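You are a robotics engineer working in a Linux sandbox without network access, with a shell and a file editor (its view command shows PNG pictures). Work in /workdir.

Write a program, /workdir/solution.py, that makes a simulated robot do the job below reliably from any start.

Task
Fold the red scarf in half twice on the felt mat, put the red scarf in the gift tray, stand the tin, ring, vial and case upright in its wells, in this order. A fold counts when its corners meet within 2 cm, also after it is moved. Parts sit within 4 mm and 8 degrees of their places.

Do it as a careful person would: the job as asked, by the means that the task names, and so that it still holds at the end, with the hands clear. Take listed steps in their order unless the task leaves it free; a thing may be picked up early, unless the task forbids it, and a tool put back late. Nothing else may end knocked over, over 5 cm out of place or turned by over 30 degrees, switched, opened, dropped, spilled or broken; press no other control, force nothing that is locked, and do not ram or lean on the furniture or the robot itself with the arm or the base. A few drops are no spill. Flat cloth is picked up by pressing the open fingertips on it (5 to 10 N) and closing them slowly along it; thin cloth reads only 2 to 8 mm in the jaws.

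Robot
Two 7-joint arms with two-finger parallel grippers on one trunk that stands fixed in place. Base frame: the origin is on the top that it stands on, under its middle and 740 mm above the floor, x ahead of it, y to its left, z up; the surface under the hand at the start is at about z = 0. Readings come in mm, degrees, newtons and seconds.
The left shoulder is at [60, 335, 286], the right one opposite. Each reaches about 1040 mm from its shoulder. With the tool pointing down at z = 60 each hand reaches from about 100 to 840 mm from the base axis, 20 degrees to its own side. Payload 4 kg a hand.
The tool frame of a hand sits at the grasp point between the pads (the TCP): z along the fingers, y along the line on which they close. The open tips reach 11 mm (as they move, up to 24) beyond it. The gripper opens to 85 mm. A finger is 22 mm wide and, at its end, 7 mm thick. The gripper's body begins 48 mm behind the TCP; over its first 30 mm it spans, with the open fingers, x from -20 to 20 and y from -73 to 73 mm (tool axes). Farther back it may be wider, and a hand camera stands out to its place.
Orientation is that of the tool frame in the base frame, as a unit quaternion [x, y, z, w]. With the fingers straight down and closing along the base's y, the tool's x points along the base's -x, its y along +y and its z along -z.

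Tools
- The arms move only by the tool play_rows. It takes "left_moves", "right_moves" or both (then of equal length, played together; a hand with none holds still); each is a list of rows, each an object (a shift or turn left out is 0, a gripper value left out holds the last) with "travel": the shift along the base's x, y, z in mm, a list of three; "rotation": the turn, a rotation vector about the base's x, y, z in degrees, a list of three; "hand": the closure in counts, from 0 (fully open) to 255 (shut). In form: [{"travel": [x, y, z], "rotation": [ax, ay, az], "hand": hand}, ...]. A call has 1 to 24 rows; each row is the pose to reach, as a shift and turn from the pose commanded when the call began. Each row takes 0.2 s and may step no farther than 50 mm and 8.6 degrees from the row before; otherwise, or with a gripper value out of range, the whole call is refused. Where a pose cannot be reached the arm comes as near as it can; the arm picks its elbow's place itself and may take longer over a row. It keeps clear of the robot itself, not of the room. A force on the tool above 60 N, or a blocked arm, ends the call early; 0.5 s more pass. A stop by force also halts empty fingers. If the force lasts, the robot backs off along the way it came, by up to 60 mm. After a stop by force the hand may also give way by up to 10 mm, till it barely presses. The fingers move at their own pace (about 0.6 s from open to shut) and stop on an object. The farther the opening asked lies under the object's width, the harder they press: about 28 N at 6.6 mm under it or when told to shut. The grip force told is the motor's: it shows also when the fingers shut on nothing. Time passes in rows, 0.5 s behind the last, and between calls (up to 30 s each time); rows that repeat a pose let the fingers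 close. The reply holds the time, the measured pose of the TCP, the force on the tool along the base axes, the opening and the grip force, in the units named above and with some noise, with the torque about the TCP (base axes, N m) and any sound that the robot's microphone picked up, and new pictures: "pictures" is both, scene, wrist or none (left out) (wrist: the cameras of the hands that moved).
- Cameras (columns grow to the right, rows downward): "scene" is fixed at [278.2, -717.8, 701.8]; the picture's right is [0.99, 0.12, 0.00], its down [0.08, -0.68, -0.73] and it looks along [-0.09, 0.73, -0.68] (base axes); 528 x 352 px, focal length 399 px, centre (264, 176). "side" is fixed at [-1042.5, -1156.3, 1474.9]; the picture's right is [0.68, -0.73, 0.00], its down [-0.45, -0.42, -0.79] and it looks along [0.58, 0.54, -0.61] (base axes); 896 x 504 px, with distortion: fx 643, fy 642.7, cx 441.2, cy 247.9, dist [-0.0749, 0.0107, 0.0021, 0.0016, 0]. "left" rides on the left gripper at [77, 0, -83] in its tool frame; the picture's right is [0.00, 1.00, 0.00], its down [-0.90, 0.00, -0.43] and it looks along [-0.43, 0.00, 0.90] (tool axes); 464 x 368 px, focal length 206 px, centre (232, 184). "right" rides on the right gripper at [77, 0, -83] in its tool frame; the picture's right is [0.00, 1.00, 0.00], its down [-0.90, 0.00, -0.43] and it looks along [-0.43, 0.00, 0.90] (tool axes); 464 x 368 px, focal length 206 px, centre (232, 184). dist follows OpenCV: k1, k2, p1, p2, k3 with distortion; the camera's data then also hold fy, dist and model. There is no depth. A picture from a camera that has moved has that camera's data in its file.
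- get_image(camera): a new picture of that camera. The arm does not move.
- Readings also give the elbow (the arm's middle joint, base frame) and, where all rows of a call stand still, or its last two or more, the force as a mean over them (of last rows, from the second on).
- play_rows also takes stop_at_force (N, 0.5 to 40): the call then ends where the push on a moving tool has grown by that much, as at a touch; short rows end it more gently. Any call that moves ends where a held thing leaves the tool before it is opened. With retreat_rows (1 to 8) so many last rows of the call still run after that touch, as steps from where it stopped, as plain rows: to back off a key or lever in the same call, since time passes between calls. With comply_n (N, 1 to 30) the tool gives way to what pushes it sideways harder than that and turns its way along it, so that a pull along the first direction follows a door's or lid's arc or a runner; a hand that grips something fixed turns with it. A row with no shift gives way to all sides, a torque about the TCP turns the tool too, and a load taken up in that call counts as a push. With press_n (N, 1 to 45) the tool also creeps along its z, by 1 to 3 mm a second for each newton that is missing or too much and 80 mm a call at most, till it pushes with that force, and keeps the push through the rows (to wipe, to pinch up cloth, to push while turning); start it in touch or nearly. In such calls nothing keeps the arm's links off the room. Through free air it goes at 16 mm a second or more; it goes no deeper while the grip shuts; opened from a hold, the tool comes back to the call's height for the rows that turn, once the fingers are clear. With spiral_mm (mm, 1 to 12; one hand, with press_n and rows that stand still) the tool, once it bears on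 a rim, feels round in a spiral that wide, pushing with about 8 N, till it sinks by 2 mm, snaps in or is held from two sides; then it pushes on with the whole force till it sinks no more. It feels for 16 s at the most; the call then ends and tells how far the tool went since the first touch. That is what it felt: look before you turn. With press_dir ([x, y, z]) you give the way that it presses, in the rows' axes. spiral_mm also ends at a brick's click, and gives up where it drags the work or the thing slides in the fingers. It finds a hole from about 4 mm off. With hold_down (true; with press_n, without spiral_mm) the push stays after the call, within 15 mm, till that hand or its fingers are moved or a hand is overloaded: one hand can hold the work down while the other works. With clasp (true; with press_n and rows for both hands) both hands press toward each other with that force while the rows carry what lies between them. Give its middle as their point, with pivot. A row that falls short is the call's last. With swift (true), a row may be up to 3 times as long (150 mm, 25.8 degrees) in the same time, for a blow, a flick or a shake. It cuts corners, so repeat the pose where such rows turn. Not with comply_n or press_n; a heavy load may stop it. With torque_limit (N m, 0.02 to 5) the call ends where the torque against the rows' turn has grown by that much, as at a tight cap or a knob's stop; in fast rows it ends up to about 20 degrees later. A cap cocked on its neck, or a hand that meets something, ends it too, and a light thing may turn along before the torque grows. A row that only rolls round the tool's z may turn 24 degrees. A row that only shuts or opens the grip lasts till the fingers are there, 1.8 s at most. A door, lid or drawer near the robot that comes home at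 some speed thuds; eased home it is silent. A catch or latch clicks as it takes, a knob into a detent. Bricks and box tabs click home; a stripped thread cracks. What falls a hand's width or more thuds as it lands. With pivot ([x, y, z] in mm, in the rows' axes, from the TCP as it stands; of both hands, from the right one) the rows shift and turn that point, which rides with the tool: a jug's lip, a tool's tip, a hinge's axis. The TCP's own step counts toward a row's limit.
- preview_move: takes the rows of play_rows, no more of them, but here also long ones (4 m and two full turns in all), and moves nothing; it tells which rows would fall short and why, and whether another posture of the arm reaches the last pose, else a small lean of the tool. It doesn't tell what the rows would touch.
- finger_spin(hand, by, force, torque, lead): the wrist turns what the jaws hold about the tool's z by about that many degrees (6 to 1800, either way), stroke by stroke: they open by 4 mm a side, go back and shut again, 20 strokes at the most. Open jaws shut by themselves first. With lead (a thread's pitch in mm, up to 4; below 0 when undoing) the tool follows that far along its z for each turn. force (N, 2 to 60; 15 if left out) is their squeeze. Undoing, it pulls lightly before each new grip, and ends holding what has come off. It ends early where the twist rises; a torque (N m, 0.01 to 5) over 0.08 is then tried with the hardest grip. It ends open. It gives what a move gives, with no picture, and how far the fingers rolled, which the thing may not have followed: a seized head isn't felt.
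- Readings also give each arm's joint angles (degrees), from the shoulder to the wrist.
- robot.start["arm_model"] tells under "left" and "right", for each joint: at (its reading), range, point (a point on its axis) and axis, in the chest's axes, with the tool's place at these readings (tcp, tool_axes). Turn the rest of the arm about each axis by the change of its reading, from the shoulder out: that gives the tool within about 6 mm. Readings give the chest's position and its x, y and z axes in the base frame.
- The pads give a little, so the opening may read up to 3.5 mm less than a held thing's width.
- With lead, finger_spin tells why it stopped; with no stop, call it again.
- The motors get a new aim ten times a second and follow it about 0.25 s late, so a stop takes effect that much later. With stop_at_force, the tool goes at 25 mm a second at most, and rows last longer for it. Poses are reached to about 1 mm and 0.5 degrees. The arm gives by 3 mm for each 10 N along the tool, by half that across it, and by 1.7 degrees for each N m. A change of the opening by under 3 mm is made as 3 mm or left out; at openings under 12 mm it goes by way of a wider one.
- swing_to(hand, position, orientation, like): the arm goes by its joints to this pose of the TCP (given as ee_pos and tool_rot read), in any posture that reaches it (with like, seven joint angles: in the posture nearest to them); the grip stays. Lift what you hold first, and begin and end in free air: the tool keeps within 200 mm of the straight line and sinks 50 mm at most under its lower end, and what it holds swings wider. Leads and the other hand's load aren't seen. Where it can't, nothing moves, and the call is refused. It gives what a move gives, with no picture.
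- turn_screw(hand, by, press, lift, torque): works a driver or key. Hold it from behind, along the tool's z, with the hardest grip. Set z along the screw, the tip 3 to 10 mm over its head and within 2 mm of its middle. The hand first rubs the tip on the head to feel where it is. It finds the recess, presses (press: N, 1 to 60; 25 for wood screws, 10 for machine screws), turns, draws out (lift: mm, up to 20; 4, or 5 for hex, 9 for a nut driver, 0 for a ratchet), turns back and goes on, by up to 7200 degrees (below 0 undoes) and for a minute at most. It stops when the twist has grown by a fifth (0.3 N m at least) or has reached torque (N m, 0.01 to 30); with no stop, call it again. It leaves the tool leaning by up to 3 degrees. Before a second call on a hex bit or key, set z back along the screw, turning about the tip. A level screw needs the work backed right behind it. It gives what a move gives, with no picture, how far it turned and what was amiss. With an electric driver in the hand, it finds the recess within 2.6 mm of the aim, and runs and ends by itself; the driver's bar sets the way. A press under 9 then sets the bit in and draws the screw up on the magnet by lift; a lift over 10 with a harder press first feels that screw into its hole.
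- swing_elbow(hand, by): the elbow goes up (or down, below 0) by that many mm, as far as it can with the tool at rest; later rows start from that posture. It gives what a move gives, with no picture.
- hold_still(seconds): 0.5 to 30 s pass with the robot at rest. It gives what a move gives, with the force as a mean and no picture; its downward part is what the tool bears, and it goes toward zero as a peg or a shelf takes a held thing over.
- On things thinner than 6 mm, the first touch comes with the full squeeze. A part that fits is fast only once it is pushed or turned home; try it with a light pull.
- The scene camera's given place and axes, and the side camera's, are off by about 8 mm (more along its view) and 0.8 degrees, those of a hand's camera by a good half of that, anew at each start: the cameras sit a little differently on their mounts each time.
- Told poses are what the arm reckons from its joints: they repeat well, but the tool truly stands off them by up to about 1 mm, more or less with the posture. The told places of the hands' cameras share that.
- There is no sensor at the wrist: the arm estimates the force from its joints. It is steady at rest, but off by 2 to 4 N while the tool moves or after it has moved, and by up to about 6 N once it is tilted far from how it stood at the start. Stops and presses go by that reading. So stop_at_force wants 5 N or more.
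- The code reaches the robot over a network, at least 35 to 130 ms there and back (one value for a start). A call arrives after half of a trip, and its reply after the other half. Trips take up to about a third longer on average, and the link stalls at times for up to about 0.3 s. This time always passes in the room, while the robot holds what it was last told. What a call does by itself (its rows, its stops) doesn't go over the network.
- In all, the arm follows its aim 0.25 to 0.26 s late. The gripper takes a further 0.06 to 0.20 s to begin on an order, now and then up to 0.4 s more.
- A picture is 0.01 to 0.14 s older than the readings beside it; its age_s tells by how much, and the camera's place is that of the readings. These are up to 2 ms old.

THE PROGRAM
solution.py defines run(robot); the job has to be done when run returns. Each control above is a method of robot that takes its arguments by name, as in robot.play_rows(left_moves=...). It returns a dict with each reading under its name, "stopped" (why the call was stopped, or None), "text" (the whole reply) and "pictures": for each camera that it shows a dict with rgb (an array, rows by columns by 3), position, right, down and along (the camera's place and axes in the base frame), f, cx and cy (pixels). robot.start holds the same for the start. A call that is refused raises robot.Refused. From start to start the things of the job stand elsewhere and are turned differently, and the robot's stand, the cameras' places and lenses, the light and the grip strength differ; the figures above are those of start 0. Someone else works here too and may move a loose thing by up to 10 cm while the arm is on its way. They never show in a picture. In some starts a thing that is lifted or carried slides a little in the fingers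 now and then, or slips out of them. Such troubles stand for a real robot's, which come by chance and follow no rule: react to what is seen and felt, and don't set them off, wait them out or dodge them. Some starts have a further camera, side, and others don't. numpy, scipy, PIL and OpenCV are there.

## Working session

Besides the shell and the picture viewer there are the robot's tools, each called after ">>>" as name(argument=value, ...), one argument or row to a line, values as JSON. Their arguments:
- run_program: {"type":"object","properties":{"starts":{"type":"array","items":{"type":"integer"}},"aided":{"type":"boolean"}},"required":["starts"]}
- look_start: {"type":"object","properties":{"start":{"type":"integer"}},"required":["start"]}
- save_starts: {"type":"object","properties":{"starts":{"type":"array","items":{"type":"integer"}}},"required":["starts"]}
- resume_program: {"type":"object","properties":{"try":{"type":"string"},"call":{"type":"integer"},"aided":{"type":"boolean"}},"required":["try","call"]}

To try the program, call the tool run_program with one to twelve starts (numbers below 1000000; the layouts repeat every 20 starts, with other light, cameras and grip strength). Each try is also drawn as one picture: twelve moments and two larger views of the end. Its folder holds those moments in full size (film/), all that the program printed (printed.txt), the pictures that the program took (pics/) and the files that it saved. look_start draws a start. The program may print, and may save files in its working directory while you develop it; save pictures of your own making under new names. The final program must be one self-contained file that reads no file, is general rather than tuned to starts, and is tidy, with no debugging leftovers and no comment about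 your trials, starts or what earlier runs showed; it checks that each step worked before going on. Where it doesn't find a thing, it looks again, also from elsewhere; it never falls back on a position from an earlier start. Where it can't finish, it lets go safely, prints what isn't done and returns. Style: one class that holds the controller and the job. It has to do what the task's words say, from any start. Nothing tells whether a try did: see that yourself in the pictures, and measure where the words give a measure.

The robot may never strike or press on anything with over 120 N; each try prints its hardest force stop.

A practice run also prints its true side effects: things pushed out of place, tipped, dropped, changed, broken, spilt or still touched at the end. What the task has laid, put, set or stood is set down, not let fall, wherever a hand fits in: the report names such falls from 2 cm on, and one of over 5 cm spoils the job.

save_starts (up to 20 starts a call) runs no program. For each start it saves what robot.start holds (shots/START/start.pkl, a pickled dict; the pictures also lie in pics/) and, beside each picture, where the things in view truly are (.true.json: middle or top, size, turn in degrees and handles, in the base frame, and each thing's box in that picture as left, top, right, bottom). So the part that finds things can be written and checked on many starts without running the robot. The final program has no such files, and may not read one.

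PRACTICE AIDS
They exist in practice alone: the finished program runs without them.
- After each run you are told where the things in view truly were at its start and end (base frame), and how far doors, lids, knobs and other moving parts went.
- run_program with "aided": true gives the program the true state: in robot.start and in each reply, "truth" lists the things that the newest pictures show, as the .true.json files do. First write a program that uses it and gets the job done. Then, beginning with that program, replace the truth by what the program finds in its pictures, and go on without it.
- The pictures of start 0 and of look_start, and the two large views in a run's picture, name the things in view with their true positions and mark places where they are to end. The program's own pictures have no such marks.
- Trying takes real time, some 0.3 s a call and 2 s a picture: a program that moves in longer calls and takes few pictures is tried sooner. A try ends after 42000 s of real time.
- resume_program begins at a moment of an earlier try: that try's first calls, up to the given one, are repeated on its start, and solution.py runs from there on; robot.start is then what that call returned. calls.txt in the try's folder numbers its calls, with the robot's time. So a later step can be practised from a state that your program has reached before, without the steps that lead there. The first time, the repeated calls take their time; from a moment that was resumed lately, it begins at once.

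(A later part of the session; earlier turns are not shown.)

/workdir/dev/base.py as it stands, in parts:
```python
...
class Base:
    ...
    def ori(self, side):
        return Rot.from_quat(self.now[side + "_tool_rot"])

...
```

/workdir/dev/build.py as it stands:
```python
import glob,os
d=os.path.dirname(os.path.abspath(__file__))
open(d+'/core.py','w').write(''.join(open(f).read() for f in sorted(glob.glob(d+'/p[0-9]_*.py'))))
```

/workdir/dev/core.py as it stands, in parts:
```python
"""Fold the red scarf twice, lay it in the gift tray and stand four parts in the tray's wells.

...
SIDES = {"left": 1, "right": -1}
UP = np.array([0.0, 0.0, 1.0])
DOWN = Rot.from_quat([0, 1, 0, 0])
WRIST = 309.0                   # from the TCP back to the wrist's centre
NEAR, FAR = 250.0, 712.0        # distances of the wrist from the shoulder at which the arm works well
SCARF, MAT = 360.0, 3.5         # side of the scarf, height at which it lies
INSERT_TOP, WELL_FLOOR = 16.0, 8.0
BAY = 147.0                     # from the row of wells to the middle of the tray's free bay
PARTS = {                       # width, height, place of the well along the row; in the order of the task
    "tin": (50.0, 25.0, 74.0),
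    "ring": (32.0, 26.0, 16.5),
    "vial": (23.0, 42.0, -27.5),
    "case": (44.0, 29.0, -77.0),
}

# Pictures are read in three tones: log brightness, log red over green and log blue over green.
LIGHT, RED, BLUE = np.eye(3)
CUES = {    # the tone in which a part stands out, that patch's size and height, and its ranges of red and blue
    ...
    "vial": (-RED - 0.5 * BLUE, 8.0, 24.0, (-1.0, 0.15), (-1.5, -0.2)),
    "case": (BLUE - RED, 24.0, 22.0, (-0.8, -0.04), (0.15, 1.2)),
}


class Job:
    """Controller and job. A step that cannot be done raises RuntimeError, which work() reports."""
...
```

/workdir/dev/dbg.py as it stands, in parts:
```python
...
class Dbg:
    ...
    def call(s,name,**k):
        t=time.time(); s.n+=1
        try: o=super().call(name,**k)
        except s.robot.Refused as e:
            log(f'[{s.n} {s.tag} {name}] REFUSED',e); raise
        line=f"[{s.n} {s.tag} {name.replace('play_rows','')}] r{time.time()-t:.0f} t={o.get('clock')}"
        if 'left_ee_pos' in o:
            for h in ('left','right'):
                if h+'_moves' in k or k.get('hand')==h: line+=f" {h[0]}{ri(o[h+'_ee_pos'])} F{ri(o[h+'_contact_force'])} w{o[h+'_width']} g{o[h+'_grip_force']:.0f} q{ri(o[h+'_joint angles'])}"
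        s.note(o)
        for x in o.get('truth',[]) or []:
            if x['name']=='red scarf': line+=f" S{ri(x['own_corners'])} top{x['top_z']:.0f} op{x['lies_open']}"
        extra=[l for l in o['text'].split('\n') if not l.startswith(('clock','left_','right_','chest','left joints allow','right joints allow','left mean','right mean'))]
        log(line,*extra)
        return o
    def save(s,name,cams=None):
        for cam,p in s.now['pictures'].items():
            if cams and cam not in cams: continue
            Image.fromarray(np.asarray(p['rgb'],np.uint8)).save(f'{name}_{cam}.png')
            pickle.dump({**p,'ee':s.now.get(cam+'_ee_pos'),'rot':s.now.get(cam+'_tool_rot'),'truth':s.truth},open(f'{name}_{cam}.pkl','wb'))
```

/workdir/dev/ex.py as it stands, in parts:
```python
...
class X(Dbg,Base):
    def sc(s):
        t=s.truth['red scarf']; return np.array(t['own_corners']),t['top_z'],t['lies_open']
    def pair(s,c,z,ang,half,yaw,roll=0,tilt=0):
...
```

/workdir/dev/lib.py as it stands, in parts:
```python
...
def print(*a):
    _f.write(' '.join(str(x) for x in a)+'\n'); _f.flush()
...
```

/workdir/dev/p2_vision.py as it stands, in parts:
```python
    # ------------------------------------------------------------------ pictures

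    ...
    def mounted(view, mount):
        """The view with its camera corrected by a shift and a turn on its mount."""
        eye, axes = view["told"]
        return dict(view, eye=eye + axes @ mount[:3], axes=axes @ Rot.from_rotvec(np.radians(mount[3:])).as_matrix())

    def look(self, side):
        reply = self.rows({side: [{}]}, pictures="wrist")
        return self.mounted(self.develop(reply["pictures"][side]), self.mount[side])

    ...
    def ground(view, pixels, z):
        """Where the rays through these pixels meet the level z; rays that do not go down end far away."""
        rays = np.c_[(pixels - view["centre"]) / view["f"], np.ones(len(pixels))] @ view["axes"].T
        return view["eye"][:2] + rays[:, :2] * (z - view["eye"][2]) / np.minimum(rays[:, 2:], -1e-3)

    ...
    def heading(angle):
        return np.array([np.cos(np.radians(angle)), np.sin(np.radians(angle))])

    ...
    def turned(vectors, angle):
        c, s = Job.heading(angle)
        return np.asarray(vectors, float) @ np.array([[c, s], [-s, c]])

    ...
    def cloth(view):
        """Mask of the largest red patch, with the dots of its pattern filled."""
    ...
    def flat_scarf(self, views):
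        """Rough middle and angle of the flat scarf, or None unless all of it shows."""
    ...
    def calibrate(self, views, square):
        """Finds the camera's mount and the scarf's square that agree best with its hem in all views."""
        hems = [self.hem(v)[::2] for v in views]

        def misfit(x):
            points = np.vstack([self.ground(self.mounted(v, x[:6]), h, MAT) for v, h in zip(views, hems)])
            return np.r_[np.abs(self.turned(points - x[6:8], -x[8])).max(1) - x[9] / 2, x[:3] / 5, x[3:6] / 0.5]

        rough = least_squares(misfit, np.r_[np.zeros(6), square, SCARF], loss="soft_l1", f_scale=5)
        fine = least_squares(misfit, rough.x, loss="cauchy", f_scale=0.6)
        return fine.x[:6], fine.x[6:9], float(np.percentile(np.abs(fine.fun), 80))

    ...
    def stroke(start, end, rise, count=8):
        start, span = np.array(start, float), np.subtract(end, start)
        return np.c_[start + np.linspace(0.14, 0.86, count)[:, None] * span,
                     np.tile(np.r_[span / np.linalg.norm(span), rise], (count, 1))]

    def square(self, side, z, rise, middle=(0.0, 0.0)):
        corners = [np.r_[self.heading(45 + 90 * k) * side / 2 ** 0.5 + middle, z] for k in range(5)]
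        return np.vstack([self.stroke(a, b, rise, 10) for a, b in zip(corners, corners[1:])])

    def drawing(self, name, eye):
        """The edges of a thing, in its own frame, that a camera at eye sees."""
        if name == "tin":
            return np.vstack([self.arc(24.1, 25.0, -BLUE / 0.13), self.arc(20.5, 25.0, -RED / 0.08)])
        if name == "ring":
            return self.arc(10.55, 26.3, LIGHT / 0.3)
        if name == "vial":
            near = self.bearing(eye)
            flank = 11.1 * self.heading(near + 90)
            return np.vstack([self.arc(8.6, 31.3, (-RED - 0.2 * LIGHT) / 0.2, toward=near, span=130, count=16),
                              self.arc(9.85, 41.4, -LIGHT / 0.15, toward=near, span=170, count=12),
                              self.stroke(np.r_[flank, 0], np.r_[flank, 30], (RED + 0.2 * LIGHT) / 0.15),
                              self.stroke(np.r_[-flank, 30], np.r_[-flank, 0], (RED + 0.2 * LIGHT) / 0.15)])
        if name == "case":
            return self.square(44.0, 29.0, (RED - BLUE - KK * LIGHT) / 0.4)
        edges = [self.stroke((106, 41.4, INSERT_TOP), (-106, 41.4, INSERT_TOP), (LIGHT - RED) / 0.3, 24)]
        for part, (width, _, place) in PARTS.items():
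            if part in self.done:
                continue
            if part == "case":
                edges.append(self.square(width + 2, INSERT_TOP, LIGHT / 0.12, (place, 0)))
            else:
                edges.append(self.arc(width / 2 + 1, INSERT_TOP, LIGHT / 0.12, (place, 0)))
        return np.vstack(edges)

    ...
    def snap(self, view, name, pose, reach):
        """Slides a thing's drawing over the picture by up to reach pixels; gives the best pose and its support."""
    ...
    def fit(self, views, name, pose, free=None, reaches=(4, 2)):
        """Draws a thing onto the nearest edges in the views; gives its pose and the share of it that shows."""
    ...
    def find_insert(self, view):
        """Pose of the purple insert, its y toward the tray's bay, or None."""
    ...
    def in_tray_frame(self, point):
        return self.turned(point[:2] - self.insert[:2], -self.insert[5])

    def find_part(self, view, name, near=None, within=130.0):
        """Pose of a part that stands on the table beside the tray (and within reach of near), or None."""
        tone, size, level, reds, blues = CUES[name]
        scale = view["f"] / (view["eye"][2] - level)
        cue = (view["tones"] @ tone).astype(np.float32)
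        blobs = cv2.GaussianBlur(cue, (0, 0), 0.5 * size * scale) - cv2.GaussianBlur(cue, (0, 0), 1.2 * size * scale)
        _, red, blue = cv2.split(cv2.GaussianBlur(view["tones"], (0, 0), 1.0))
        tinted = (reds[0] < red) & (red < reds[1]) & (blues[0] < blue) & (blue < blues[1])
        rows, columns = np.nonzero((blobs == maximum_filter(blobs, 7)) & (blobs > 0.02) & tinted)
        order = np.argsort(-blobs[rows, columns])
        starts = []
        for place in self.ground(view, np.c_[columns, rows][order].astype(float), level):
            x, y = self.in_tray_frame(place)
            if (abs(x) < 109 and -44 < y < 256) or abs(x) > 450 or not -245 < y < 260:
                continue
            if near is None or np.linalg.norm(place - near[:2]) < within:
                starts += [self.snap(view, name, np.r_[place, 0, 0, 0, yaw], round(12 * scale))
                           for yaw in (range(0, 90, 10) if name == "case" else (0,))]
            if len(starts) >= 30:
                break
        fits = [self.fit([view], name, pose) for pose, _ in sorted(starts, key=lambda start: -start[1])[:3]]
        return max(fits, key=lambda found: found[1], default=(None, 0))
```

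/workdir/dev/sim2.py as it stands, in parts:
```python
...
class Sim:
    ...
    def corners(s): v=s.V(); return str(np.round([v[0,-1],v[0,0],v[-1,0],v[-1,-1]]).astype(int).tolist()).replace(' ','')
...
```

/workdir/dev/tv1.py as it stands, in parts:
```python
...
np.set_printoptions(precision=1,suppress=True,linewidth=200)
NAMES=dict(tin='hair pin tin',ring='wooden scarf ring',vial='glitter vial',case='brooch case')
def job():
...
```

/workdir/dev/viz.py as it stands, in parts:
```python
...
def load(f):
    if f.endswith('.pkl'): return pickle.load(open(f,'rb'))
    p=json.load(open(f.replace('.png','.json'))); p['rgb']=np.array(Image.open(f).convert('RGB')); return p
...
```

```bash
cd /workdir && python3 - <<'E'
p='dev/p2_vision.py'; s=open(p).read()
s=s.replace('''            return self.square(44.0, 29.0, (RED - BLUE - KK * LIGHT) / 0.4)
''','''            walls = [eye[:2] @ self.heading(90 * k) > 22 + 0.05 * eye[2] for k in range(4)]
            return self.square(44.0, 29.0, [-LIGHT / 0.3 if shows else (RED - BLUE) / 0.35 for shows in walls])
''')
s=s.replace("self.square(width + 2, INSERT_TOP, LIGHT / 0.12, (place, 0))","self.square(width + 2, INSERT_TOP, [LIGHT / 0.12] * 4, (place, 0))")
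s=s.replace("def square(self, side, z, rise,","def square(self, side, z, rises,").replace("self.heading(45 + 90 * k) * side","self.heading(90 * k - 45) * side").replace("self.stroke(a, b, rise, 10) for a, b in zip(corners, corners[1:])","self.stroke(a, b, rise, 10) for a, b, rise in zip(corners, corners[1:], rises)")
s=s.replace("""        return fine.x[:6], fine.x[6:9], float(np.percentile(np.abs(fine.fun), 80))""","""        errors = np.split(np.abs(fine.fun[:-6]), np.cumsum([len(h) for h in hems])[:-1])
        return fine.x[:6], fine.x[6:9], max(np.percentile(e, 70) for e in errors if len(e))""")
open(p,'w').write(s)
E
timeout 570 python3 dev/tv1.py | sed 's/np.float64//g; s/np.False_/F/g; s/np.True_/T/g'
```

```text
0 None [400.1 353.6   0. ] 0.29 ins [ 0.1 -0.2 -0.1] [0.3 0.2 0. ] [ 0.2 -0.2  0. ] [0.2 0.  0.1] 0.94 0.4
2 [401.6 150.    0.4] [400.  153.8  -0. ] 0.21 ins [-0.5 -0.1  0.1] [ 0.4  0.2 -0.1] [ 0.1 -0.5  0.1] [ 0.2 -0.1 -0. ] 0.92 0.5
3 None [398.9 353.2   0. ] 0.26 ins [-1.1 -1.   0. ] [-0.4 -0.2  0. ] [-0.4 -0.2  0. ] [-0.4 -0.2  0.1] 0.96 0.4
5 None [400.  352.6  -0.1] 0.3 ins [-1.  -1.8  0. ] [ 0.3 -0.6 -0. ] [-0.6 -0.9 -0.1] [-0.2 -0.7 -0. ] 0.96 0.4
6 [403.4 -48.9  -0.4] [400.2 -46.8   0.1] 0.32 ins [ 0.6 -0.1  0.2] [ 0.1  0.1 -0. ] [ 0.2  0.2 -0. ] [ 0.1  0.2 -0. ] 0.98 0.5
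8 None [397.7 353.6   0.1] 0.31 ins [-1.5 -0.3  0.2] [-0.9 -0.4  0.1] [-0.6  0.3  0.1] [-0.8 -0.1  0.2] 0.98 0.4
9 [ 352.2 -100.5    0.1] [350.3 -96.1   0.1] 0.25 ins [1.8 1.1 0.2] [ 1.3 -0.4  0.1] [ 1.3 -0.9  0.3] [ 1.3 -0.5  0.1] 0.95 0.5
12 [347.8   5.9  -0.2] [350.1   3.3  -0. ] 0.28 ins [-0.1 -0.3  0.2] [-0.2 -0.9 -0. ] [ 0.  -1.4 -0.1] [-0.1 -1.2 -0.1] 0.97 0.5
16 None [400.2 303.5   0.1] 0.25 ins [ 0.6 -1.2  0.1] [0.9 0.3 0. ] [ 0.6 -0.8  0.1] [0.8 0.  0. ] 0.9 0.4
18 None [349.7 353.5   0. ] 0.28 ins [ 0.3 -0.9 -0.1] [0.7 0.4 0.1] [ 0.6 -0.2  0.1] [0.7 0.2 0.1] 0.93 0.4
tin n 128 good 90 score pct [27.9 41.4 62.  90.7] err [0.9 1.7 4.8] time 0.1
  top false [(6, 's0', F, 0.24, [-68.0, -723.0]), (18, 'lcase', F, 0.23, [-78.0, -216.0]), (9, 'hring', F, 0.21, [-38.0, -755.0]), (12, 'lring', F, 0.21, [193.0, -766.0]), (12, 'lcase', F, 0.21, [105.0, -780.0]), (9, 'lring', F, 0.2, [81.0, -859.0])]
  missed visible []
  own low view [(0, 0.96, [-0.1, 0.8], ''), (2, 1.0, [0.6, 0.5], ''), (3, 0.5, [-1.1, -0.3], ''), (5, 0.87, [-0.2, -1.0], ''), (6, 0.88, [0.0, -0.7], ''), (8, 1.0, [-0.9, 1.0], ''), (9, 1.0, [4.8, 0.6], ''), (12, 1.0, [-0.5, -0.6], ''), (16, 1.0, [0.4, 0.2], ''), (18, 1.0, [0.8, 0.0], '')]
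ring n 128 good 87 score pct [ 75.   95.2 100.  100. ] err [0.8 1.5 3.4] time 0.18
  top false [(6, 's0', F, 0.84, [31.0, -513.0]), (5, 'w0', F, 0.81, [244.0, -436.0]), (12, 's0', F, 0.79, [35.0, -456.0]), (16, 'w0', F, 0.78, [245.0, -486.0]), (16, 'ltin', F, 0.77, [-73.0, 42.0]), (9, 'w1', F, 0.77, [122.0, -501.0])]
  missed visible [(9, 'hvial')]
  own low view [(0, 1.0, [-0.0, 0.7], ''), (2, 0.99, [0.1, -0.5], ''), (3, 1.0, [-0.2, 0.7], ''), (5, 0.92, [0.6, 0.1], ''), (6, 1.0, [0.3, -0.5], ''), (8, 1.0, [-1.3, -0.5], ''), (9, 1.0, [1.2, -0.5], ''), (12, 1.0, [-0.5, -1.0], ''), (16, 1.0, [0.8, -0.4], ''), (18, 1.0, [1.2, 0.3], '')]
vial n 128 good 86 score pct [14.9 51.4 74.6 86.7] err [1.1 1.7 6.5] time 0.09
  top false [(18, 'lvial', T, 0.9, [454.0, -345.0]), (16, 'lring', F, 0.43, [314.0, -410.0]), (6, 'w1', F, 0.37, [175.0, -469.0]), (16, 'w1', F, 0.32, [163.0, -37.0]), (6, 'hring', F, 0.3, [444.0, -618.0]), (16, 'p1', F, 0.3, [458.0, -77.0])]
  missed visible [(8, 'p0'), (18, 'lvial')]
  own low view [(0, 0.84, [0.4, 0.7], ''), (2, 0.73, [-0.2, -0.3], ''), (3, 0.58, [-0.2, -0.1], ''), (5, 0.77, [0.4, -0.9], ''), (6, 0.76, [-0.9, -0.3], ''), (8, 0.83, [-1.2, -0.0], ''), (9, 0.72, [0.5, -0.8], ''), (12, 0.81, [-1.7, -0.3], ''), (16, 0.87, [0.1, 0.2], ''), (18, 0.9, [-21.5, -10.0], '')]
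case n 128 good 95 score pct [22.2 48.6 91.2 99. ] err [1.1 1.7 6.3] time 0.1
  top false [(9, 'w1', F, 0.28, [455.0, -745.0]), (3, 'w0', F, 0.28, [129.0, -132.0]), (6, 'w1', F, 0.21, [133.0, -661.0]), (6, 'hring', F, 0.14, [143.0, -660.0]), (2, 'ltin', F, 0.1, [338.0, -551.0]), (12, 'ltin', F, 0.1, [245.0, -672.0])]
  missed visible []
  own low view [(0, 0.98, [-0.9, 0.6], (-0.3)), (2, 1.0, [-0.3, -0.9], (-0.4)), (3, 0.95, [-0.7, 1.0], (-0.1)), (5, 1.0, [0.1, 0.4], (-0.2)), (6, 1.0, [-0.6, 0.5], (0.3)), (8, 1.0, [-0.7, 0.7], (-0.7)), (9, 1.0, [1.4, 0.6], (0.1)), (12, 1.0, [-0.5, -0.4], (-0.7)), (16, 0.9, [1.5, -0.5], (-0.3)), (18, 1.0, [0.7, 0.6], (0.4))]
```

```bash
cd /workdir && df -h . | tail -1 && grep -h -o "out of reach.\{0,160\}" runs/02[3-6]*/log.txt | sort | uniq -c | sort -rn | head -5; grep -h -o ".\{60\}left the tool.\{0,160\}" runs/02[3-6]*/log.txt | head -4; grep -h REFUSED runs/026*/log.txt | head -4; ls runs/026_start0/pics | head -5; du -sh runs
python3 - <<'E'
p='dev/p2_vision.py'; s=open(p).read()
s=s.replace("""        return max(fits, key=lambda found: found[1], default=(None, 0))
""","""        pose, support = max(fits, key=lambda found: found[1], default=(None, 0))
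        return pose if support > SURE[name] else None
""")
open(p,'w').write(s)
p='dev/p0_head.py'; s=open(p).read()
s=s.replace("""(0.15, 1.2)),
}
""","""(0.15, 1.2)),
}
SURE = {"tin": 0.45, "ring": 0.86, "vial": 0.48, "case": 0.5}       # share of its edges that must show
""")
open(p,'w').write(s)
E
cat > dev/p1_motion.py <<'E'
    # ------------------------------------------------------------------ readings and kinematics

    def call(self, name, **args):
        self.now = getattr(self.robot, name)(**args)
        return self.now

    def pos(self, side):
        return np.array(self.now[side + "_ee_pos"], float)

    def ori(self, side):
        return Rot.from_quat(self.now[side + "_tool_rot"])

    def width(self, side):
        return float(self.now[side + "_width"])

    @staticmethod
    def tool(yaw, tilt=0.0):
        return Rot.from_euler("z", yaw, degrees=True) * DOWN * Rot.from_euler("y", -tilt, degrees=True)

    @staticmethod
    def counts(width):
        return int(round(np.clip(255 * (1 - width / 85.0), 0, 255)))

    @staticmethod
    def tip(width):
        """How far the fingertips reach beyond the TCP at this opening."""
        return 24.0 - 13.0 * (width / 85.0) ** 2

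    def wrist(self, side, pos, rot):
        """The wrist's centre, seen from the shoulder."""
        return pos - WRIST * rot.apply(UP) - self.shoulder[side]

    def strain(self, side, pos, rot):
        """How far the wrist would be outside the room in which the arm works well."""
        reach = self.wrist(side, pos, rot)
        distance = np.linalg.norm(reach)
        return max(0.0, NEAR - distance, distance - FAR, 190.0 - np.linalg.norm(reach[:2]))

    def leaning(self, side, pos, yaw, toward=None):
        """The pose at pos that leans no more than its reach asks, along the arm or along the bearing given."""
        pos = np.array(pos, float)
        toward = self.bearing(pos - self.shoulder[side]) if toward is None else toward
        hinge = np.r_[self.heading(toward + 90), 0]
        turns = [Rot.from_rotvec(hinge * np.radians(lean)) * self.tool(yaw) for lean in sorted(range(-36, 37), key=abs)]
        return pos, min(turns, key=lambda rot: self.strain(side, pos, rot))

    def within(self, side, point, least, most):
        """The point, shifted along the arm until it lies between these distances from the shoulder."""
        out = point - self.shoulder[side][:2]
        return point + out * (np.clip(np.linalg.norm(out), least, most) / np.linalg.norm(out) - 1)

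    def chain(self, side, joints):
        """TCP, tool axes, and a point and the axis of each joint."""
        model = self.model[side]
        turn, shift = self.chest_axes, self.chest
        points, axes = np.empty((7, 3)), np.empty((7, 3))
        steps = Rot.from_rotvec(model["axis"] * np.radians(joints - model["at"])[:, None]).as_matrix()
        for i in range(7):
            points[i] = turn @ model["point"][i] + shift
            axes[i] = turn @ model["axis"][i]
            turn = turn @ steps[i]
            shift = points[i] - turn @ model["point"][i]
        return turn @ model["tcp"] + shift, turn @ model["tool_axes"].T, points, axes

    def posture(self, side, pos, rot):
        """Joint angles that reach a pose with the elbow up, or None."""
        model, goal = self.model[side], rot.as_matrix()
        low, high = model["range"].T + np.array([[4.0], [-4.0]])
        joints = np.array([self.bearing(self.wrist(side, pos, rot)) * np.sign(model["axis"][0][2]), 25, 0, 100, 0, 55, 0])
        _, facing, _, axes = self.chain(side, joints)
        twist = Rot.from_matrix(goal @ facing.T).as_quat()
        joints[6] = (np.degrees(2 * np.arctan2(twist[:3] @ axes[6], twist[3])) + 180) % 360 - 180
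        for step in range(60):
            joints = np.clip(joints, low, high)
            tcp, facing, points, axes = self.chain(side, joints)
            error = np.r_[(pos - tcp) / 300.0, Rot.from_matrix(goal @ facing.T).as_rotvec()]
            if step > 5 and np.abs(error).max() < 2e-3:
                return joints
            jacobian = np.vstack([np.cross(axes, tcp - points).T / 300.0, axes.T])
            inverse = jacobian.T @ np.linalg.inv(jacobian @ jacobian.T + 2e-3 * np.eye(6))
            upright = -0.3 * np.radians(joints) * (np.arange(7) == 2) * (step < 25)
            change = inverse @ error + upright - inverse @ (jacobian @ upright)
            joints = joints + np.degrees(change * min(1.0, 0.4 / max(np.abs(change).max(), 1e-9)))
        return None

    def stance(self, side, pos, rot):
        """A pose as the wrist's radius and bearing about the shoulder, height, unwrapped yaw and the hand's lean."""
        reach = self.wrist(side, pos, rot)
        _, _, z, w = (DOWN.inv() * rot).as_quat()
        bearing = self.bearing(reach)
        yaw = bearing + (-np.degrees(2 * np.arctan2(z, w)) - bearing) % 360
        lean = np.degrees((self.tool(yaw).inv() * rot).as_rotvec())
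        return np.r_[np.linalg.norm(reach[:2]), bearing, pos[2], yaw, lean[:2]]

    def from_stance(self, side, stance):
        radius, bearing, z, yaw = stance[:4]
        rot = self.tool(yaw) * Rot.from_rotvec(np.radians(np.r_[stance[4:], 0]))
        return np.r_[self.shoulder[side][:2] + radius * self.heading(bearing) + WRIST * rot.apply(UP)[:2], z], rot

    # ------------------------------------------------------------------ moving

    def rows(self, rows, **options):
        return self.call("play_rows", **{side + "_moves": r for side, r in rows.items()}, **options)

    def grip(self, sides, *widths):
        self.rows({side: [{"hand": self.counts(w)} for w in widths] for side in sides})

    def spaced(self, paths, step):
        """Rows of poses through the waypoints of each hand; a waypoint is a position or (position, rotation)."""
        last = {side: (self.pos(side), self.ori(side)) for side in paths}
        rows = []
        for waypoints in zip(*paths.values()):
            goal = {s: w if isinstance(w, tuple) else (w, last[s][1]) for s, w in zip(paths, waypoints)}
            legs = {s: (goal[s][0] - last[s][0], (goal[s][1] * last[s][1].inv()).as_rotvec()) for s in paths}
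            count = max(1, *(int(np.ceil(max(np.linalg.norm(shift) / step, np.degrees(np.linalg.norm(turn)) / 8.0)))
                             for shift, turn in legs.values()))
            rows += [{s: (last[s][0] + f * shift, Rot.from_rotvec(f * turn) * last[s][1])
                      for s, (shift, turn) in legs.items()} for f in np.arange(1, count + 1) / count]
            last = goal
        return rows

    def near(self, side, pos, rot, distance=6.0):
        return (np.linalg.norm(self.pos(side) - pos) < distance
                and np.degrees((rot * self.ori(side).inv()).magnitude()) < distance / 2)

    def follow(self, rows, grip=None, **options):
        """Plays rows of poses; tells whether the hands got through them."""
        hand = {} if grip is None else {"hand": self.counts(grip)}
        while rows:
            batch, rows = rows[:24], rows[24:]
            moves = {}
            for side in batch[0]:
                here, back = self.pos(side), self.ori(side).inv()
                moves[side] = [{"travel": (row[side][0] - here).tolist(),
                                "rotation": np.degrees((row[side][1] * back).as_rotvec()).tolist(), **hand}
                               for row in batch]
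            if self.rows(moves, **options)["stopped"] or not all(self.near(s, *p, 8.0) for s, p in batch[-1].items()):
                return False
            rows = rows and self.spaced({side: [row[side] for row in rows] for side in rows[0]}, 49.0)
        return True

    def move(self, paths, step=45.0, **options):
        return self.follow(self.spaced(paths, step), **options)

    def swing(self, side, pos, rot):
        """Goes by the joints, to an elbow-up posture where there is one."""
        like = self.posture(side, pos, rot)
        try:
            self.call("swing_to", hand=side, position=pos.tolist(), orientation=rot.as_quat().tolist(),
                      **({} if like is None else {"like": like.tolist()}))
        except self.robot.Refused:
            return False
        return self.near(side, pos, rot)

    def round_shoulder(self, side, pos, rot, **options):
        """Goes round the shoulder, the way that keeps the wrist within its reach and its range of turn."""
        start, end = self.stance(side, self.pos(side), self.ori(side)), self.stance(side, pos, rot)
        span = end - start
        length = np.linalg.norm([span[0], np.radians(span[1]) * max(start[0], end[0]), span[2]])
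        count = int(max(length / 40, np.linalg.norm(span[3:]) / 7.5)) + 1
        return self.move({side: [self.from_stance(side, start + span * (k + 1) / count) for k in range(count)]},
                         step=48.0, **options)

    def travel(self, side, pos, rot, **options):
        """Takes an empty hand through free air."""
        if self.round_shoulder(side, pos, rot, **options):
            return True
        self.rise(side, 200.0)
        return (self.swing(side, np.r_[pos[:2], max(pos[2], 160.0)], rot)
                and self.move({side: [(pos, rot)]}, **options))

    def rise(self, side, z, **options):
        if self.pos(side)[2] < z - 3:
            self.move({side: [np.r_[self.pos(side)[:2], z]]}, **options)

    def view_from(self, side, point, z, yaw):
        """A view from a pose in free air, or None where the hand does not get there."""
        if self.travel(side, *self.leaning(side, np.r_[point, z], yaw), grip=85.0):
            return self.look(side)
        return None

    def park(self, side):
        """Takes a hand up and over to its own side of the scarf."""
        sign = SIDES[side]
        aside = sign * max(335.0, sign * self.scarf[side][1] + 200.0)
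        if not self.travel(side, *self.leaning(side, [350.0, aside, 360.0], 180.0), grip=85.0):
            raise RuntimeError(f"the {side} hand cannot get out of the way")

E
cat > dev/p3_cloth.py <<'E'
    # ------------------------------------------------------------------ finding the work

    def survey(self):
        """Finds the scarf and the tray, and learns from the scarf's hem how each camera sits on its hand."""
        for side, sign in SIDES.items():
            self.rise(side, 330.0, grip=85.0)
        for side, sign in SIDES.items():
            if not self.swing(side, *self.leaning(side, [380.0, sign * 270.0, 400.0], 180.0)):
                raise RuntimeError(f"the {side} hand cannot get over the table")
        views = {side: [self.look(side)] for side in SIDES}
        square = self.flat_scarf(views["left"] + views["right"])
        for side, point in (("left", (420, 100)), ("left", (420, 480)), ("right", (420, -100)), ("right", (420, -480))):
            if square is None:
                views[side] += filter(None, [self.view_from(side, point, 400.0, 180.0)])
                square = self.flat_scarf(views[side][-1:])
        if square is None:
            raise RuntimeError("the flat scarf is not in sight")
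        self.scarf = {side: square for side in SIDES}
        self.park("right")
        for side in SIDES:
            self.study_scarf(side, views[side])
            self.park(side)
        self.find_tray(self.mounted(views["right"][0], self.mount["right"]))

    def study_scarf(self, side, views):
        sign = SIDES[side]
        for _ in range(3):
            middle, angle = self.scarf[side][:2], self.scarf[side][2]
            for offset, z, yaw, reach in (((0, 0), 340, 180, 590), ((0, 150), 200, 180 + 90 * sign, 620),
                                          ((110, 160), 140, 180, 660), ((-90, 120), 220, 180 - 90 * sign, 620)):
                point = self.within(side, middle + self.turned([offset[0], sign * offset[1]], angle), 220, reach)
                views = views + list(filter(None, [self.view_from(side, point, z, yaw + angle)]))
            mount, square, error = self.calibrate(views, self.scarf[side])
            if error < 1.5 and len(views) > 2:
                self.mount[side], self.scarf[side] = mount, square
                return
            views, self.scarf[side] = [], square
        raise RuntimeError("the views of the scarf do not agree")

    def find_tray(self, view=None):
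        """Finds the insert from above, then measures its wells from two sides."""
        rough = view and self.find_insert(view)
        for point in ((380, -200), (330, -450), (250, -650), (520, -400)):
            if rough is None:
                view = self.view_from("right", point, 380.0, 180.0)
                rough = view and self.find_insert(view)
        if rough is None:
            raise RuntimeError("the gift tray is not in sight")
        self.insert = rough

    # ------------------------------------------------------------------ handling cloth

    def press(self, rows, force):
        self.rows(rows, press_n=force, press_dir=[0, 0, -1])

    def pinch(self, spots, opening, force, stride):
        """Presses the open fingertips on at each hand's (point, yaw) and closes them along the mat."""
        landing = MAT + 0.3 + self.tip(opening)
        if not self.move({side: [(np.r_[point, landing + above], self.tool(yaw)) for above in (30, 1)]
                          for side, (point, yaw) in spots.items()}, grip=opening):
            raise RuntimeError("the fingers cannot get down to the scarf")
        self.press({side: [{}] * 4 for side in spots}, force)
        for _ in range(3):
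            start = max(self.width(side) for side in spots)
            if start < 15:
                break
            widths = np.linspace(start, 10 if stride < 10 else 12, max(1, round((start - 10) / stride)) + 1)[1:]
            self.press({side: [{"hand": self.counts(w), "travel": [0, 0, self.tip(w) - self.tip(start)]}
                               for w in widths] for side in spots}, force)
            if force > 12:
                force = 8
                self.press({side: [{}] * 3 for side in spots}, force)
        self.grip(spots, 0)

    def carry_cloth(self, paths, step):
        """Moves hands that hold cloth. A stop for a lost load counts only if the jaws are empty too."""
        rows = self.spaced(paths, step)
        for _ in range(4):
            arrived = self.follow(rows)
            if min(self.width(side) for side in paths) < 0.25:
                raise RuntimeError("the scarf slipped out of the fingers")
            if arrived:
                return
            side = next(iter(paths))
            passed = int(np.argmin([np.linalg.norm(row[side][0] - self.pos(side)) for row in rows]))
            rows = self.spaced({side: [row[side] for row in rows[passed:]] for side in paths}, 49.0)
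        raise RuntimeError("the hands cannot carry the scarf on")

    def cloth_outline(self, view, z):
        """The scarf's outline on the level z, without the stretches that the fingers or the picture's edge cut."""
        contours = cv2.findContours(self.cloth(view), cv2.RETR_EXTERNAL, cv2.CHAIN_APPROX_NONE)[0]
        if not contours or len(contours[0]) < 40:
            raise RuntimeError("the scarf is not where it was laid")
        return self.ground(view, contours[0][:, 0].astype(float), z)

    def corner(self, outline, outward):
        """The corner of an outline that points along this bearing."""
        along, across = self.turned(outline, -outward).T
        band = across[(along < along.max() - 8) & (along > along.max() - 22)]
        return self.turned([along.max(), (band.min() + band.max()) / 2], outward)

    def fold_once(self):
        """Lifts the scarf by the middles of two opposite edges and lays it down halved. Both hands keep hold."""
        middle, angle = self.scarf["left"][:2], self.scarf["left"][2]
        spots = {side: (self.scarf[side][:2] + self.turned([0, sign * PINCH], self.scarf[side][2]), 276.0 + angle)
                 for side, sign in SIDES.items()}
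        for side, (point, yaw) in spots.items():
            if not self.travel(side, np.r_[point, 130.0], self.tool(yaw)):
                raise RuntimeError("the scarf's edge is out of reach")
        empty = list(SIDES)
        for _ in range(3):
            self.pinch({side: spots[side] for side in empty}, 33.0, 42.0, 4.0)
            empty = [side for side in SIDES if self.width(side) < 1.0]
            if not empty:
                break
            self.move({side: [self.pos(side) + 25 * UP] for side in empty})
            self.grip(empty, 33.0)
        else:
            raise RuntimeError("the fingers get no hold of the scarf")

        def both(waypoints):
            return {side: [self.leaning(side, np.r_[point + self.turned([0, sign * HALF], angle), z],
                                        270.0 + angle, 90.0 + angle) for point, z in waypoints]
                    for side, sign in SIDES.items()}

        hang = middle + self.turned([590.0 - middle[0], np.clip(100.0 - middle[1], -25, 110)], angle)
        self.carry_cloth(both([(middle, 100), (middle, 235), ((middle + hang) / 2, 235), (hang, 235)]), 35.0)
        self.rows({side: [{}] * 5 for side in SIDES})
        back = -self.heading(angle)
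        self.carry_cloth(both([(hang + back * run, z) for run, z in ((30, 222), (55, 190), (255, 50), (280, 36))]), 25.0)
        return hang + back * 280, angle

    def fold_again(self, crease, angle):
        """The left hand turns its end of the crease over onto the other one."""
        def at(x, y, z):
            return np.r_[crease + self.turned([x, y], angle), z]

        self.grip(["right"], 26.0)
        self.move({"right": [at(-5, -HALF, 110)]})
        view = self.view_from("right", self.within("right", at(150, -100, 0)[:2], 250, 640), 240.0, 180.0 + angle)
        outline = self.turned(self.cloth_outline(view, MAT + 1) - crease, -angle)
        far, near = self.corner(outline, 45.0), self.corner(outline, -45.0)
        shift = self.flip_shift(far, near)
        self.travel("right", *self.leaning("right", at(110, -HALF - 300, 240), 180.0))
        path = []
        for phase in np.arange(1, 13) / 12:
            bulge, drift = 0.9 * HALF * np.sin(np.pi * phase), 50.0 * phase
            ahead, up = bulge * self.heading(FLIP_SLOPE) + (drift, 0.7 * drift)
            path.append((at(ahead + phase * shift[0], HALF * np.cos(np.pi * phase) + phase * shift[1], 36 + up),
                         self.tool(270.0 + angle - 180 * phase)))
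        self.carry_cloth({"left": path + [at(shift[0], shift[1] - HALF, 40)]}, 25.0)
        self.grip(["left"], 26.0)
        self.move({"left": [self.pos("left") + 70 * UP, at(80, -60, 190)]})
        self.park("left")
        return at(near[0], near[1], 0)[:2]

    def flip_shift(self, far, near):
        return np.array([0.0, 2.0])

    def stow_scarf(self, corner, angle):
        """Takes all four layers at the open corner, with a finger on each side of it, and lays them in the bay."""
        yaw = 135.0 + angle
        inward = self.heading(yaw)
        for _ in range(3):
            view = self.view_from("right", corner + inward * BITE, 130.0, yaw)
            corner = self.corner(self.cloth_outline(view, MAT + 1.5), yaw + 180) + 2.5 * inward
            spot = corner + inward * BITE
            self.pinch({"right": (spot, yaw)}, 85.0, 10.0, 25.0)
            self.move({"right": [np.r_[spot + inward * 5, 45], np.r_[spot + inward * 35, 75]]}, step=20.0)
            view = self.look("right")
            left_behind = np.linalg.norm(self.cloth_outline(view, MAT) - spot, axis=1).min() < 15
            if self.width("right") > 0.25 and not left_behind:
                break
            self.move({"right": [np.r_[spot + inward * 5, 45], np.r_[spot, 31]]}, step=20.0)
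            self.grip(["right"], 15, 25, 35)
            self.rise("right", 110.0)
        else:
            raise RuntimeError("the fingers do not get all layers of the scarf")
        length = 240.0 - BITE
        bay = self.insert[:2] + self.turned([0, BAY], self.insert[5])
        trail = max((self.insert[5] + a for a in (135.0, 225.0)),
                    key=lambda a: np.linalg.norm(bay + 120 * self.heading(a) - self.shoulder["right"][:2]))
        hang, forward, run = bay + 120 * self.heading(trail), -self.heading(trail), 238.0 - BITE
        self.carry_cloth({"right": [self.leaning("right", np.r_[spot + inward * out, z], yaw)
                                    for out, z in ((120, 200), (150, length + 80))]}, 30.0)
        start = self.stance("right", self.pos("right"), self.ori("right"))
        end = self.stance("right", *self.leaning("right", np.r_[hang, length + 80], trail))
        self.carry_cloth({"right": [self.from_stance("right", start + f * (end - start))
                                    for f in np.arange(1, 5) / 4]}, 30.0)
        self.rows({"right": [{}] * 5})
        self.carry_cloth({"right": [self.leaning("right", np.r_[hang + forward * x, z], trail)
                                    for x, z in ((0, length + 35), (20, length + 5), (run - 35, 62), (run, 31))]}, 20.0)
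        self.grip(["right"], 15, 25, 35)
        self.move({"right": [self.pos("right") + 30 * UP, np.r_[hang + forward * (run - 25), 110]]})
        view = self.view_from("right", self.within("right", bay + forward * 40, 260, 640), 220.0, trail)
        x, y = np.array([self.in_tray_frame(p) for p in self.cloth_outline(view, 10.0)]).T
        if np.abs(x).max() > 118 or np.abs(y - BAY).max() > 118:
            raise RuntimeError("the scarf does not lie inside the tray's bay")

E
cat > dev/p4_parts.py <<'E'
    # ------------------------------------------------------------------ handling the parts

    def measure_wells(self):
        for _ in range(2):
            above = self.within("right", self.insert[:2] + self.turned([30, 0], self.insert[5]), 240, 640)
            views = list(filter(None, [self.view_from("right", above, 130.0, yaw + self.insert[5]) for yaw in (270, 180)]))
            if views:
                pose, support = self.fit(views, "insert", self.snap(views[-1], "insert", self.insert, 12)[0])
                if support > 0.6:
                    self.insert = pose
                    return
            self.find_tray()
        raise RuntimeError("the wells cannot be made out")

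    def well(self, name):
        return self.insert[:2] + self.turned([PARTS[name][2], 0], self.insert[5])

    def note_parts(self, view):
        """Notes where the parts that are not in the tray yet stand in this view."""
        found = {name: self.find_part(view, name) for name in PARTS if name not in self.done}
        self.loose.update({name: pose for name, pose in found.items() if pose is not None})

    def search(self, name):
        """Looks at the table round the tray, from one place after the other, until the part shows."""
        self.loose.pop(name, None)
        for offset in ((120, -70), (-60, -110), (260, -110), (60, 90), (-200, -80), (330, 60)):
            point = self.within("right", self.insert[:2] + self.turned(offset, self.insert[5]), 320, 600)
            if np.linalg.norm(point) > 230:
                view = self.view_from("right", point, 330.0, 180.0 + self.bearing(point - self.shoulder["right"][:2]))
                if view:
                    self.note_parts(view)
                if name in self.loose:
                    return
        raise RuntimeError(f"the {name} is not in sight")

    def holding(self, name, foot, yaw, tilt):
        """The pose of the hand that holds a part with its foot here: the fingers leave its lowest 10 mm free."""
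        rot = self.tool(yaw, tilt)
        c, s = self.heading(abs(tilt))
        return foot + (10.5 + 11 * s + 8 * c) * UP - (self.tip(PARTS[name][0]) - 8) * rot.apply(UP), rot

    def crowding(self, name, pos, rot):
        """How near the open hand comes to the other parts, the tray and the robot's own posts; 0 when clear."""
        half = PARTS[name][0] / 2 + OPEN_BY / 2 + 4
        balls = np.array([[x, s * half, 14, 5] for x in (-7, 7) for s in (-1, 1)]
                         + [[0, s * 55, -62, 24] for s in (-1, 1)] + [[84, s * 12, -86, 16] for s in (-1, 1)], float)
        spots = pos + rot.apply(balls[:, :3])
        posts = [(pose[:2], PARTS[other][0] * (0.7 if other == "case" else 0.5), PARTS[other][1])
                 for other, pose in self.loose.items() if other != name]
        posts += [(self.shoulder["right"][:2], 55, 400), (self.chest[:2], 60, 900)]
        gaps = [np.maximum(np.linalg.norm(spots[:, :2] - place, axis=1) - radius, spots[:, 2] - top)
                for place, radius, top in posts]
        x, y = self.turned(spots[:, :2] - self.insert[:2], -self.insert[5]).T
        gaps.append(np.max([np.abs(x) - 109, np.abs(y - 107) - 150, spots[:, 2] - 30], 0))
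        return float(np.clip(10 + balls[:, 3] - np.min(gaps, 0), 0, None).sum())

    def plan(self, name, pose, ruled_out):
        """Yaw at the part, yaw at the well and the tilt kept between them, so that the part stays upright."""
        def awkward(foot, yaw, tilt):
            pos, rot = self.holding(name, foot, yaw, tilt)
            twist = (yaw - self.bearing(self.wrist("right", pos, rot))) % 360
            return 10 * (self.strain("right", pos, rot) + max(0, abs(twist - 180) - 160))

        seat = np.r_[self.well(name), WELL_FLOOR]
        plans = []
        for tilt in range(0, 37, 3):
            drop = min((self.insert[5] + a for a in (180, 0)), key=lambda yaw: awkward(seat, yaw, tilt))
            for yaw in (pose[5] + np.arange(0, 360, 90) if name == "case" else np.arange(0, 360, 15)):
                if all(abs((yaw - other + 180) % 360 - 180) > 20 for other in ruled_out):
                    cost = (tilt + awkward(seat, drop, tilt) + awkward(pose[:3], yaw, tilt)
                            + 3 * self.crowding(name, *self.holding(name, pose[:3], yaw, tilt))
                            + 6 * abs(self.heading(yaw - self.insert[5])[0]) + 0.01 * abs(yaw % 360 - 200))
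                    plans.append((cost, yaw, drop, tilt))
        if not plans:
            raise RuntimeError(f"the hand cannot get at the {name}")
        return min(plans)[1:]

    def approach(self, name):
        """Comes down over a part, look by look, following it if it is moved. Gives the grasp that fits."""
        ruled_out, plan, planned, level = [], None, None, 0
        for _ in range(16):
            if name not in self.loose:
                self.rise("right", 200.0)
                self.search(name)
                level = 0
            pose = self.loose[name]
            if plan is None or np.linalg.norm(pose[:2] - planned[:2]) > 8:
                plan, planned = self.plan(name, pose, ruled_out), pose
            yaw, drop, tilt = plan
            yaw += (pose[5] - planned[5] + 45) % 90 - 45
            pos, rot = self.holding(name, pose[:3], yaw, tilt)
            if level == len(HOVERS):
                return pose, yaw, drop, tilt
            self.rise("right", pos[2] + HOVERS[level])
            if not self.travel("right", pos + HOVERS[level] * UP, rot, grip=PARTS[name][0] + OPEN_BY):
                ruled_out.append(yaw)
                plan, level = None, 0
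                continue
            view = self.look("right")
            seen = self.find_part(view, name, pose)
            if seen is None:
                del self.loose[name]
                continue
            self.loose[name] = seen
            moved = np.linalg.norm(seen[:2] - pose[:2])
            level = level + 1 if moved < (8 if level == 0 else 2.5) else 0 if moved > 8 else level
        raise RuntimeError(f"the {name} does not keep still")

    def in_hand(self, name, offset, yaw):
        """Measures the held part. Gives its foot in the tool's frame, or None if it is gone."""
        view = self.look("right")
        if self.width("right") < PARTS[name][0] - 5:
            return None
        expected = np.r_[self.pos("right") + self.ori("right").apply(offset), 0, 0, yaw]
        pose, support = self.fit([view], name, self.snap(view, name, expected, 8)[0])
        self.report(name, view, expected, pose, support)
        return offset

    def report(self, *args):
        pass

    def pick(self, name):
        """Grips a part and lifts it. Gives its foot in the tool's frame and the hand's turn at the well, or None."""
        width = PARTS[name][0]
        pose, yaw, drop, tilt = self.approach(name)
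        pos, rot = self.holding(name, pose[:3], yaw, tilt)
        self.move({"right": [(pos + (HOVERS[-1] - 4) * UP, rot)]})
        if self.move({"right": [(pos, rot)]}, step=6.0, stop_at_force=8.0):
            self.grip(["right"], width - 7)
            if abs(self.width("right") - width + 1.5) < 3.5:
                offset = self.ori("right").inv().apply(pose[:3] - self.pos("right")) * (1, 0, 1)
                self.move({"right": [pos + CARRY * UP]}, step=20.0)
                del self.loose[name]
                offset = self.in_hand(name, offset, yaw)
                if offset is not None:
                    return offset, self.tool(drop, tilt), drop
        self.grip(["right"], width + OPEN_BY)
        self.rise("right", pos[2] + HOVERS[0])
        return None

    def seat(self, name, offset, rot, yaw):
        """Carries the held part over its well and sets it in. Tells whether it went down to the well's floor."""
        def hand(z):
            return np.r_[self.well(name), z] - rot.apply(offset), rot

        def foot():
            return (self.pos("right") + self.ori("right").apply(offset))[2]

        if not self.round_shoulder("right", *hand(CARRY)):
            return False
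        self.move({"right": [hand(INSERT_TOP + 22)]})
        offset = self.in_hand(name, offset, yaw)
        if offset is None:
            return False
        self.move({"right": [hand(INSERT_TOP + 4)]})
        self.move({"right": [hand(WELL_FLOOR - 1.5)]}, step=2.0, stop_at_force=6.0)
        if foot() > INSERT_TOP - 4:
            self.rows({"right": [{}] * 3}, press_n=10.0, press_dir=[0, 0, -1], spiral_mm=4.0)
        return foot() < INSERT_TOP - 4

    def seated(self, name, view):
        """Whether a part stands in its well in this view."""
        home = np.r_[self.well(name), WELL_FLOOR, 0, 0, self.insert[5]]
        pose, support = self.fit([view], name, self.snap(view, name, home, 4)[0])
        self.report(name, view, home, pose, support)
        return support > 0.35 and np.linalg.norm(pose[:2] - home[:2]) < 3.5

    def stand(self, name):
        for _ in range(5):
            held = self.pick(name)
            if held is None:
                continue
            went_in = self.seat(name, *held)
            self.grip(["right"], PARTS[name][0] + 8)
            self.move({"right": [self.pos("right") + 25 * UP]}, step=10.0)
            self.rise("right", 115.0)
            if self.seated(name, self.look("right")) and went_in:
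                return
        raise RuntimeError(f"the {name} does not stand in its well")

    # ------------------------------------------------------------------ the job

    def let_go(self):
        """Sets down whatever a hand still holds, opens the jaws and lifts the hands."""
        for side in SIDES:
            try:
                if self.now[side + "_grip_force"] > 5 and self.width(side) > 0.25:
                    self.move({side: [np.r_[self.pos(side)[:2], 30.0]]}, step=10.0, stop_at_force=8.0)
                self.grip([side], min(85.0, self.width(side) + 25))
                self.rise(side, 200.0)
            except self.robot.Refused as refusal:
                print(f"The {side} hand could not be cleared: {refusal}")

    def work(self):
        try:
            self.survey()
            crease, angle = self.fold_once()
            self.done.append("first fold")
            corner = self.fold_again(crease, angle)
            self.done.append("second fold")
            self.stow_scarf(corner, angle)
            self.done.append("scarf in the tray")
            self.measure_wells()
            for name in PARTS:
                self.stand(name)
                self.done.append(name)
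            self.rise("right", 220.0)
            print("The scarf lies folded in the tray and the four parts stand in their wells.")
        except (RuntimeError, self.robot.Refused) as trouble:
            self.let_go()
            missing = [step for step in ("first fold", "second fold", "scarf in the tray", *PARTS)
                       if step not in self.done]
            print(f"Stopped: {trouble}. Not done: {', '.join(missing)}.")


def run(robot):
    Job(robot).work()
E
python3 - <<'E'
p='/workdir/dev/p0_head.py'; s=open(p).read()
s=s.replace("INSERT_TOP, WELL_FLOOR","""PINCH, HALF = 161.0, 159.0      # from the scarf's middle to each hand when it pinches, and when it carries
FLIP_SLOPE = 26.0               # of the arc on which the second fold is turned over
BITE = 20.0                     # from the folded scarf's open corner to the fingers that take it
INSERT_TOP, WELL_FLOOR""")
s=s.replace("\n# Pictures are","""OPEN_BY = 16.0                  # the jaws come down this much wider than the part
HOVERS = (110.0, 55.0)          # heights over the grasp from which a part is looked at
CARRY = 50.0                    # height of a carried part's foot

# Pictures are""")
open(p,'w').write(s)
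E
cat > dev/wrap.py <<'E'
"""Logging subclass for practice runs; the truth is only written down, never used."""
import os,time,pickle,sys,traceback,numpy as np
from PIL import Image
import core
from core import *
_f=open('log.txt','w')
def log(*a): _f.write(' '.join(str(x) for x in a)+'\n'); _f.flush()
START=int(os.getcwd().split('start')[-1].split('_')[0])
def ri(v): return str(np.round(np.array(v,float)).astype(int).tolist()).replace(' ','')
def r1(v): return str(np.round(np.array(v,float),1).tolist()).replace(' ','')
NAMES=dict(tin='hair pin tin',ring='wooden scarf ring',vial='glitter vial',case='brooch case')
SKIP={'call','rows','follow','move','press','grip','travel','round_shoulder','swing','rise','view_from','look','carry_cloth','<listcomp>','<dictcomp>','<genexpr>'}
class W(Job):
    n=0
    def __init__(s,robot):
        super().__init__(robot); s.truth={}; s.note(robot.start); s.last={}
    def note(s,o):
        for x in o.get('truth',[]) or []: s.truth[x['name']+('_top' if 'top' in x else '')]=dict(x,n=s.n)
    def tag(s):
        f=sys._getframe(2)
        while f.f_code.co_name in SKIP: f=f.f_back
        return f.f_code.co_name
    def call(s,name,**k):
        t=time.time(); s.n+=1; tag=s.tag()
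        try: o=super().call(name,**k)
        except s.robot.Refused as e:
            log(f'[{s.n} {tag} {name}] REFUSED',e); raise
        line=f"[{s.n} {tag} {name.replace('play_rows','')}] r{time.time()-t:.0f} t={o.get('clock')}"
        for h in SIDES:
            if h+'_moves' in k or k.get('hand')==h: line+=f" {h[0]}{r1(o[h+'_ee_pos'])} F{ri(o[h+'_contact_force'])} w{o[h+'_width']} g{o[h+'_grip_force']:.0f} q{ri(o[h+'_joint angles'])}"
        s.note(o)
        for x in o.get('truth',[]) or []:
            if x['name']=='red scarf': d=f" S{ri(x['own_corners'])} top{x['top_z']:.0f} op{x['lies_open']}"
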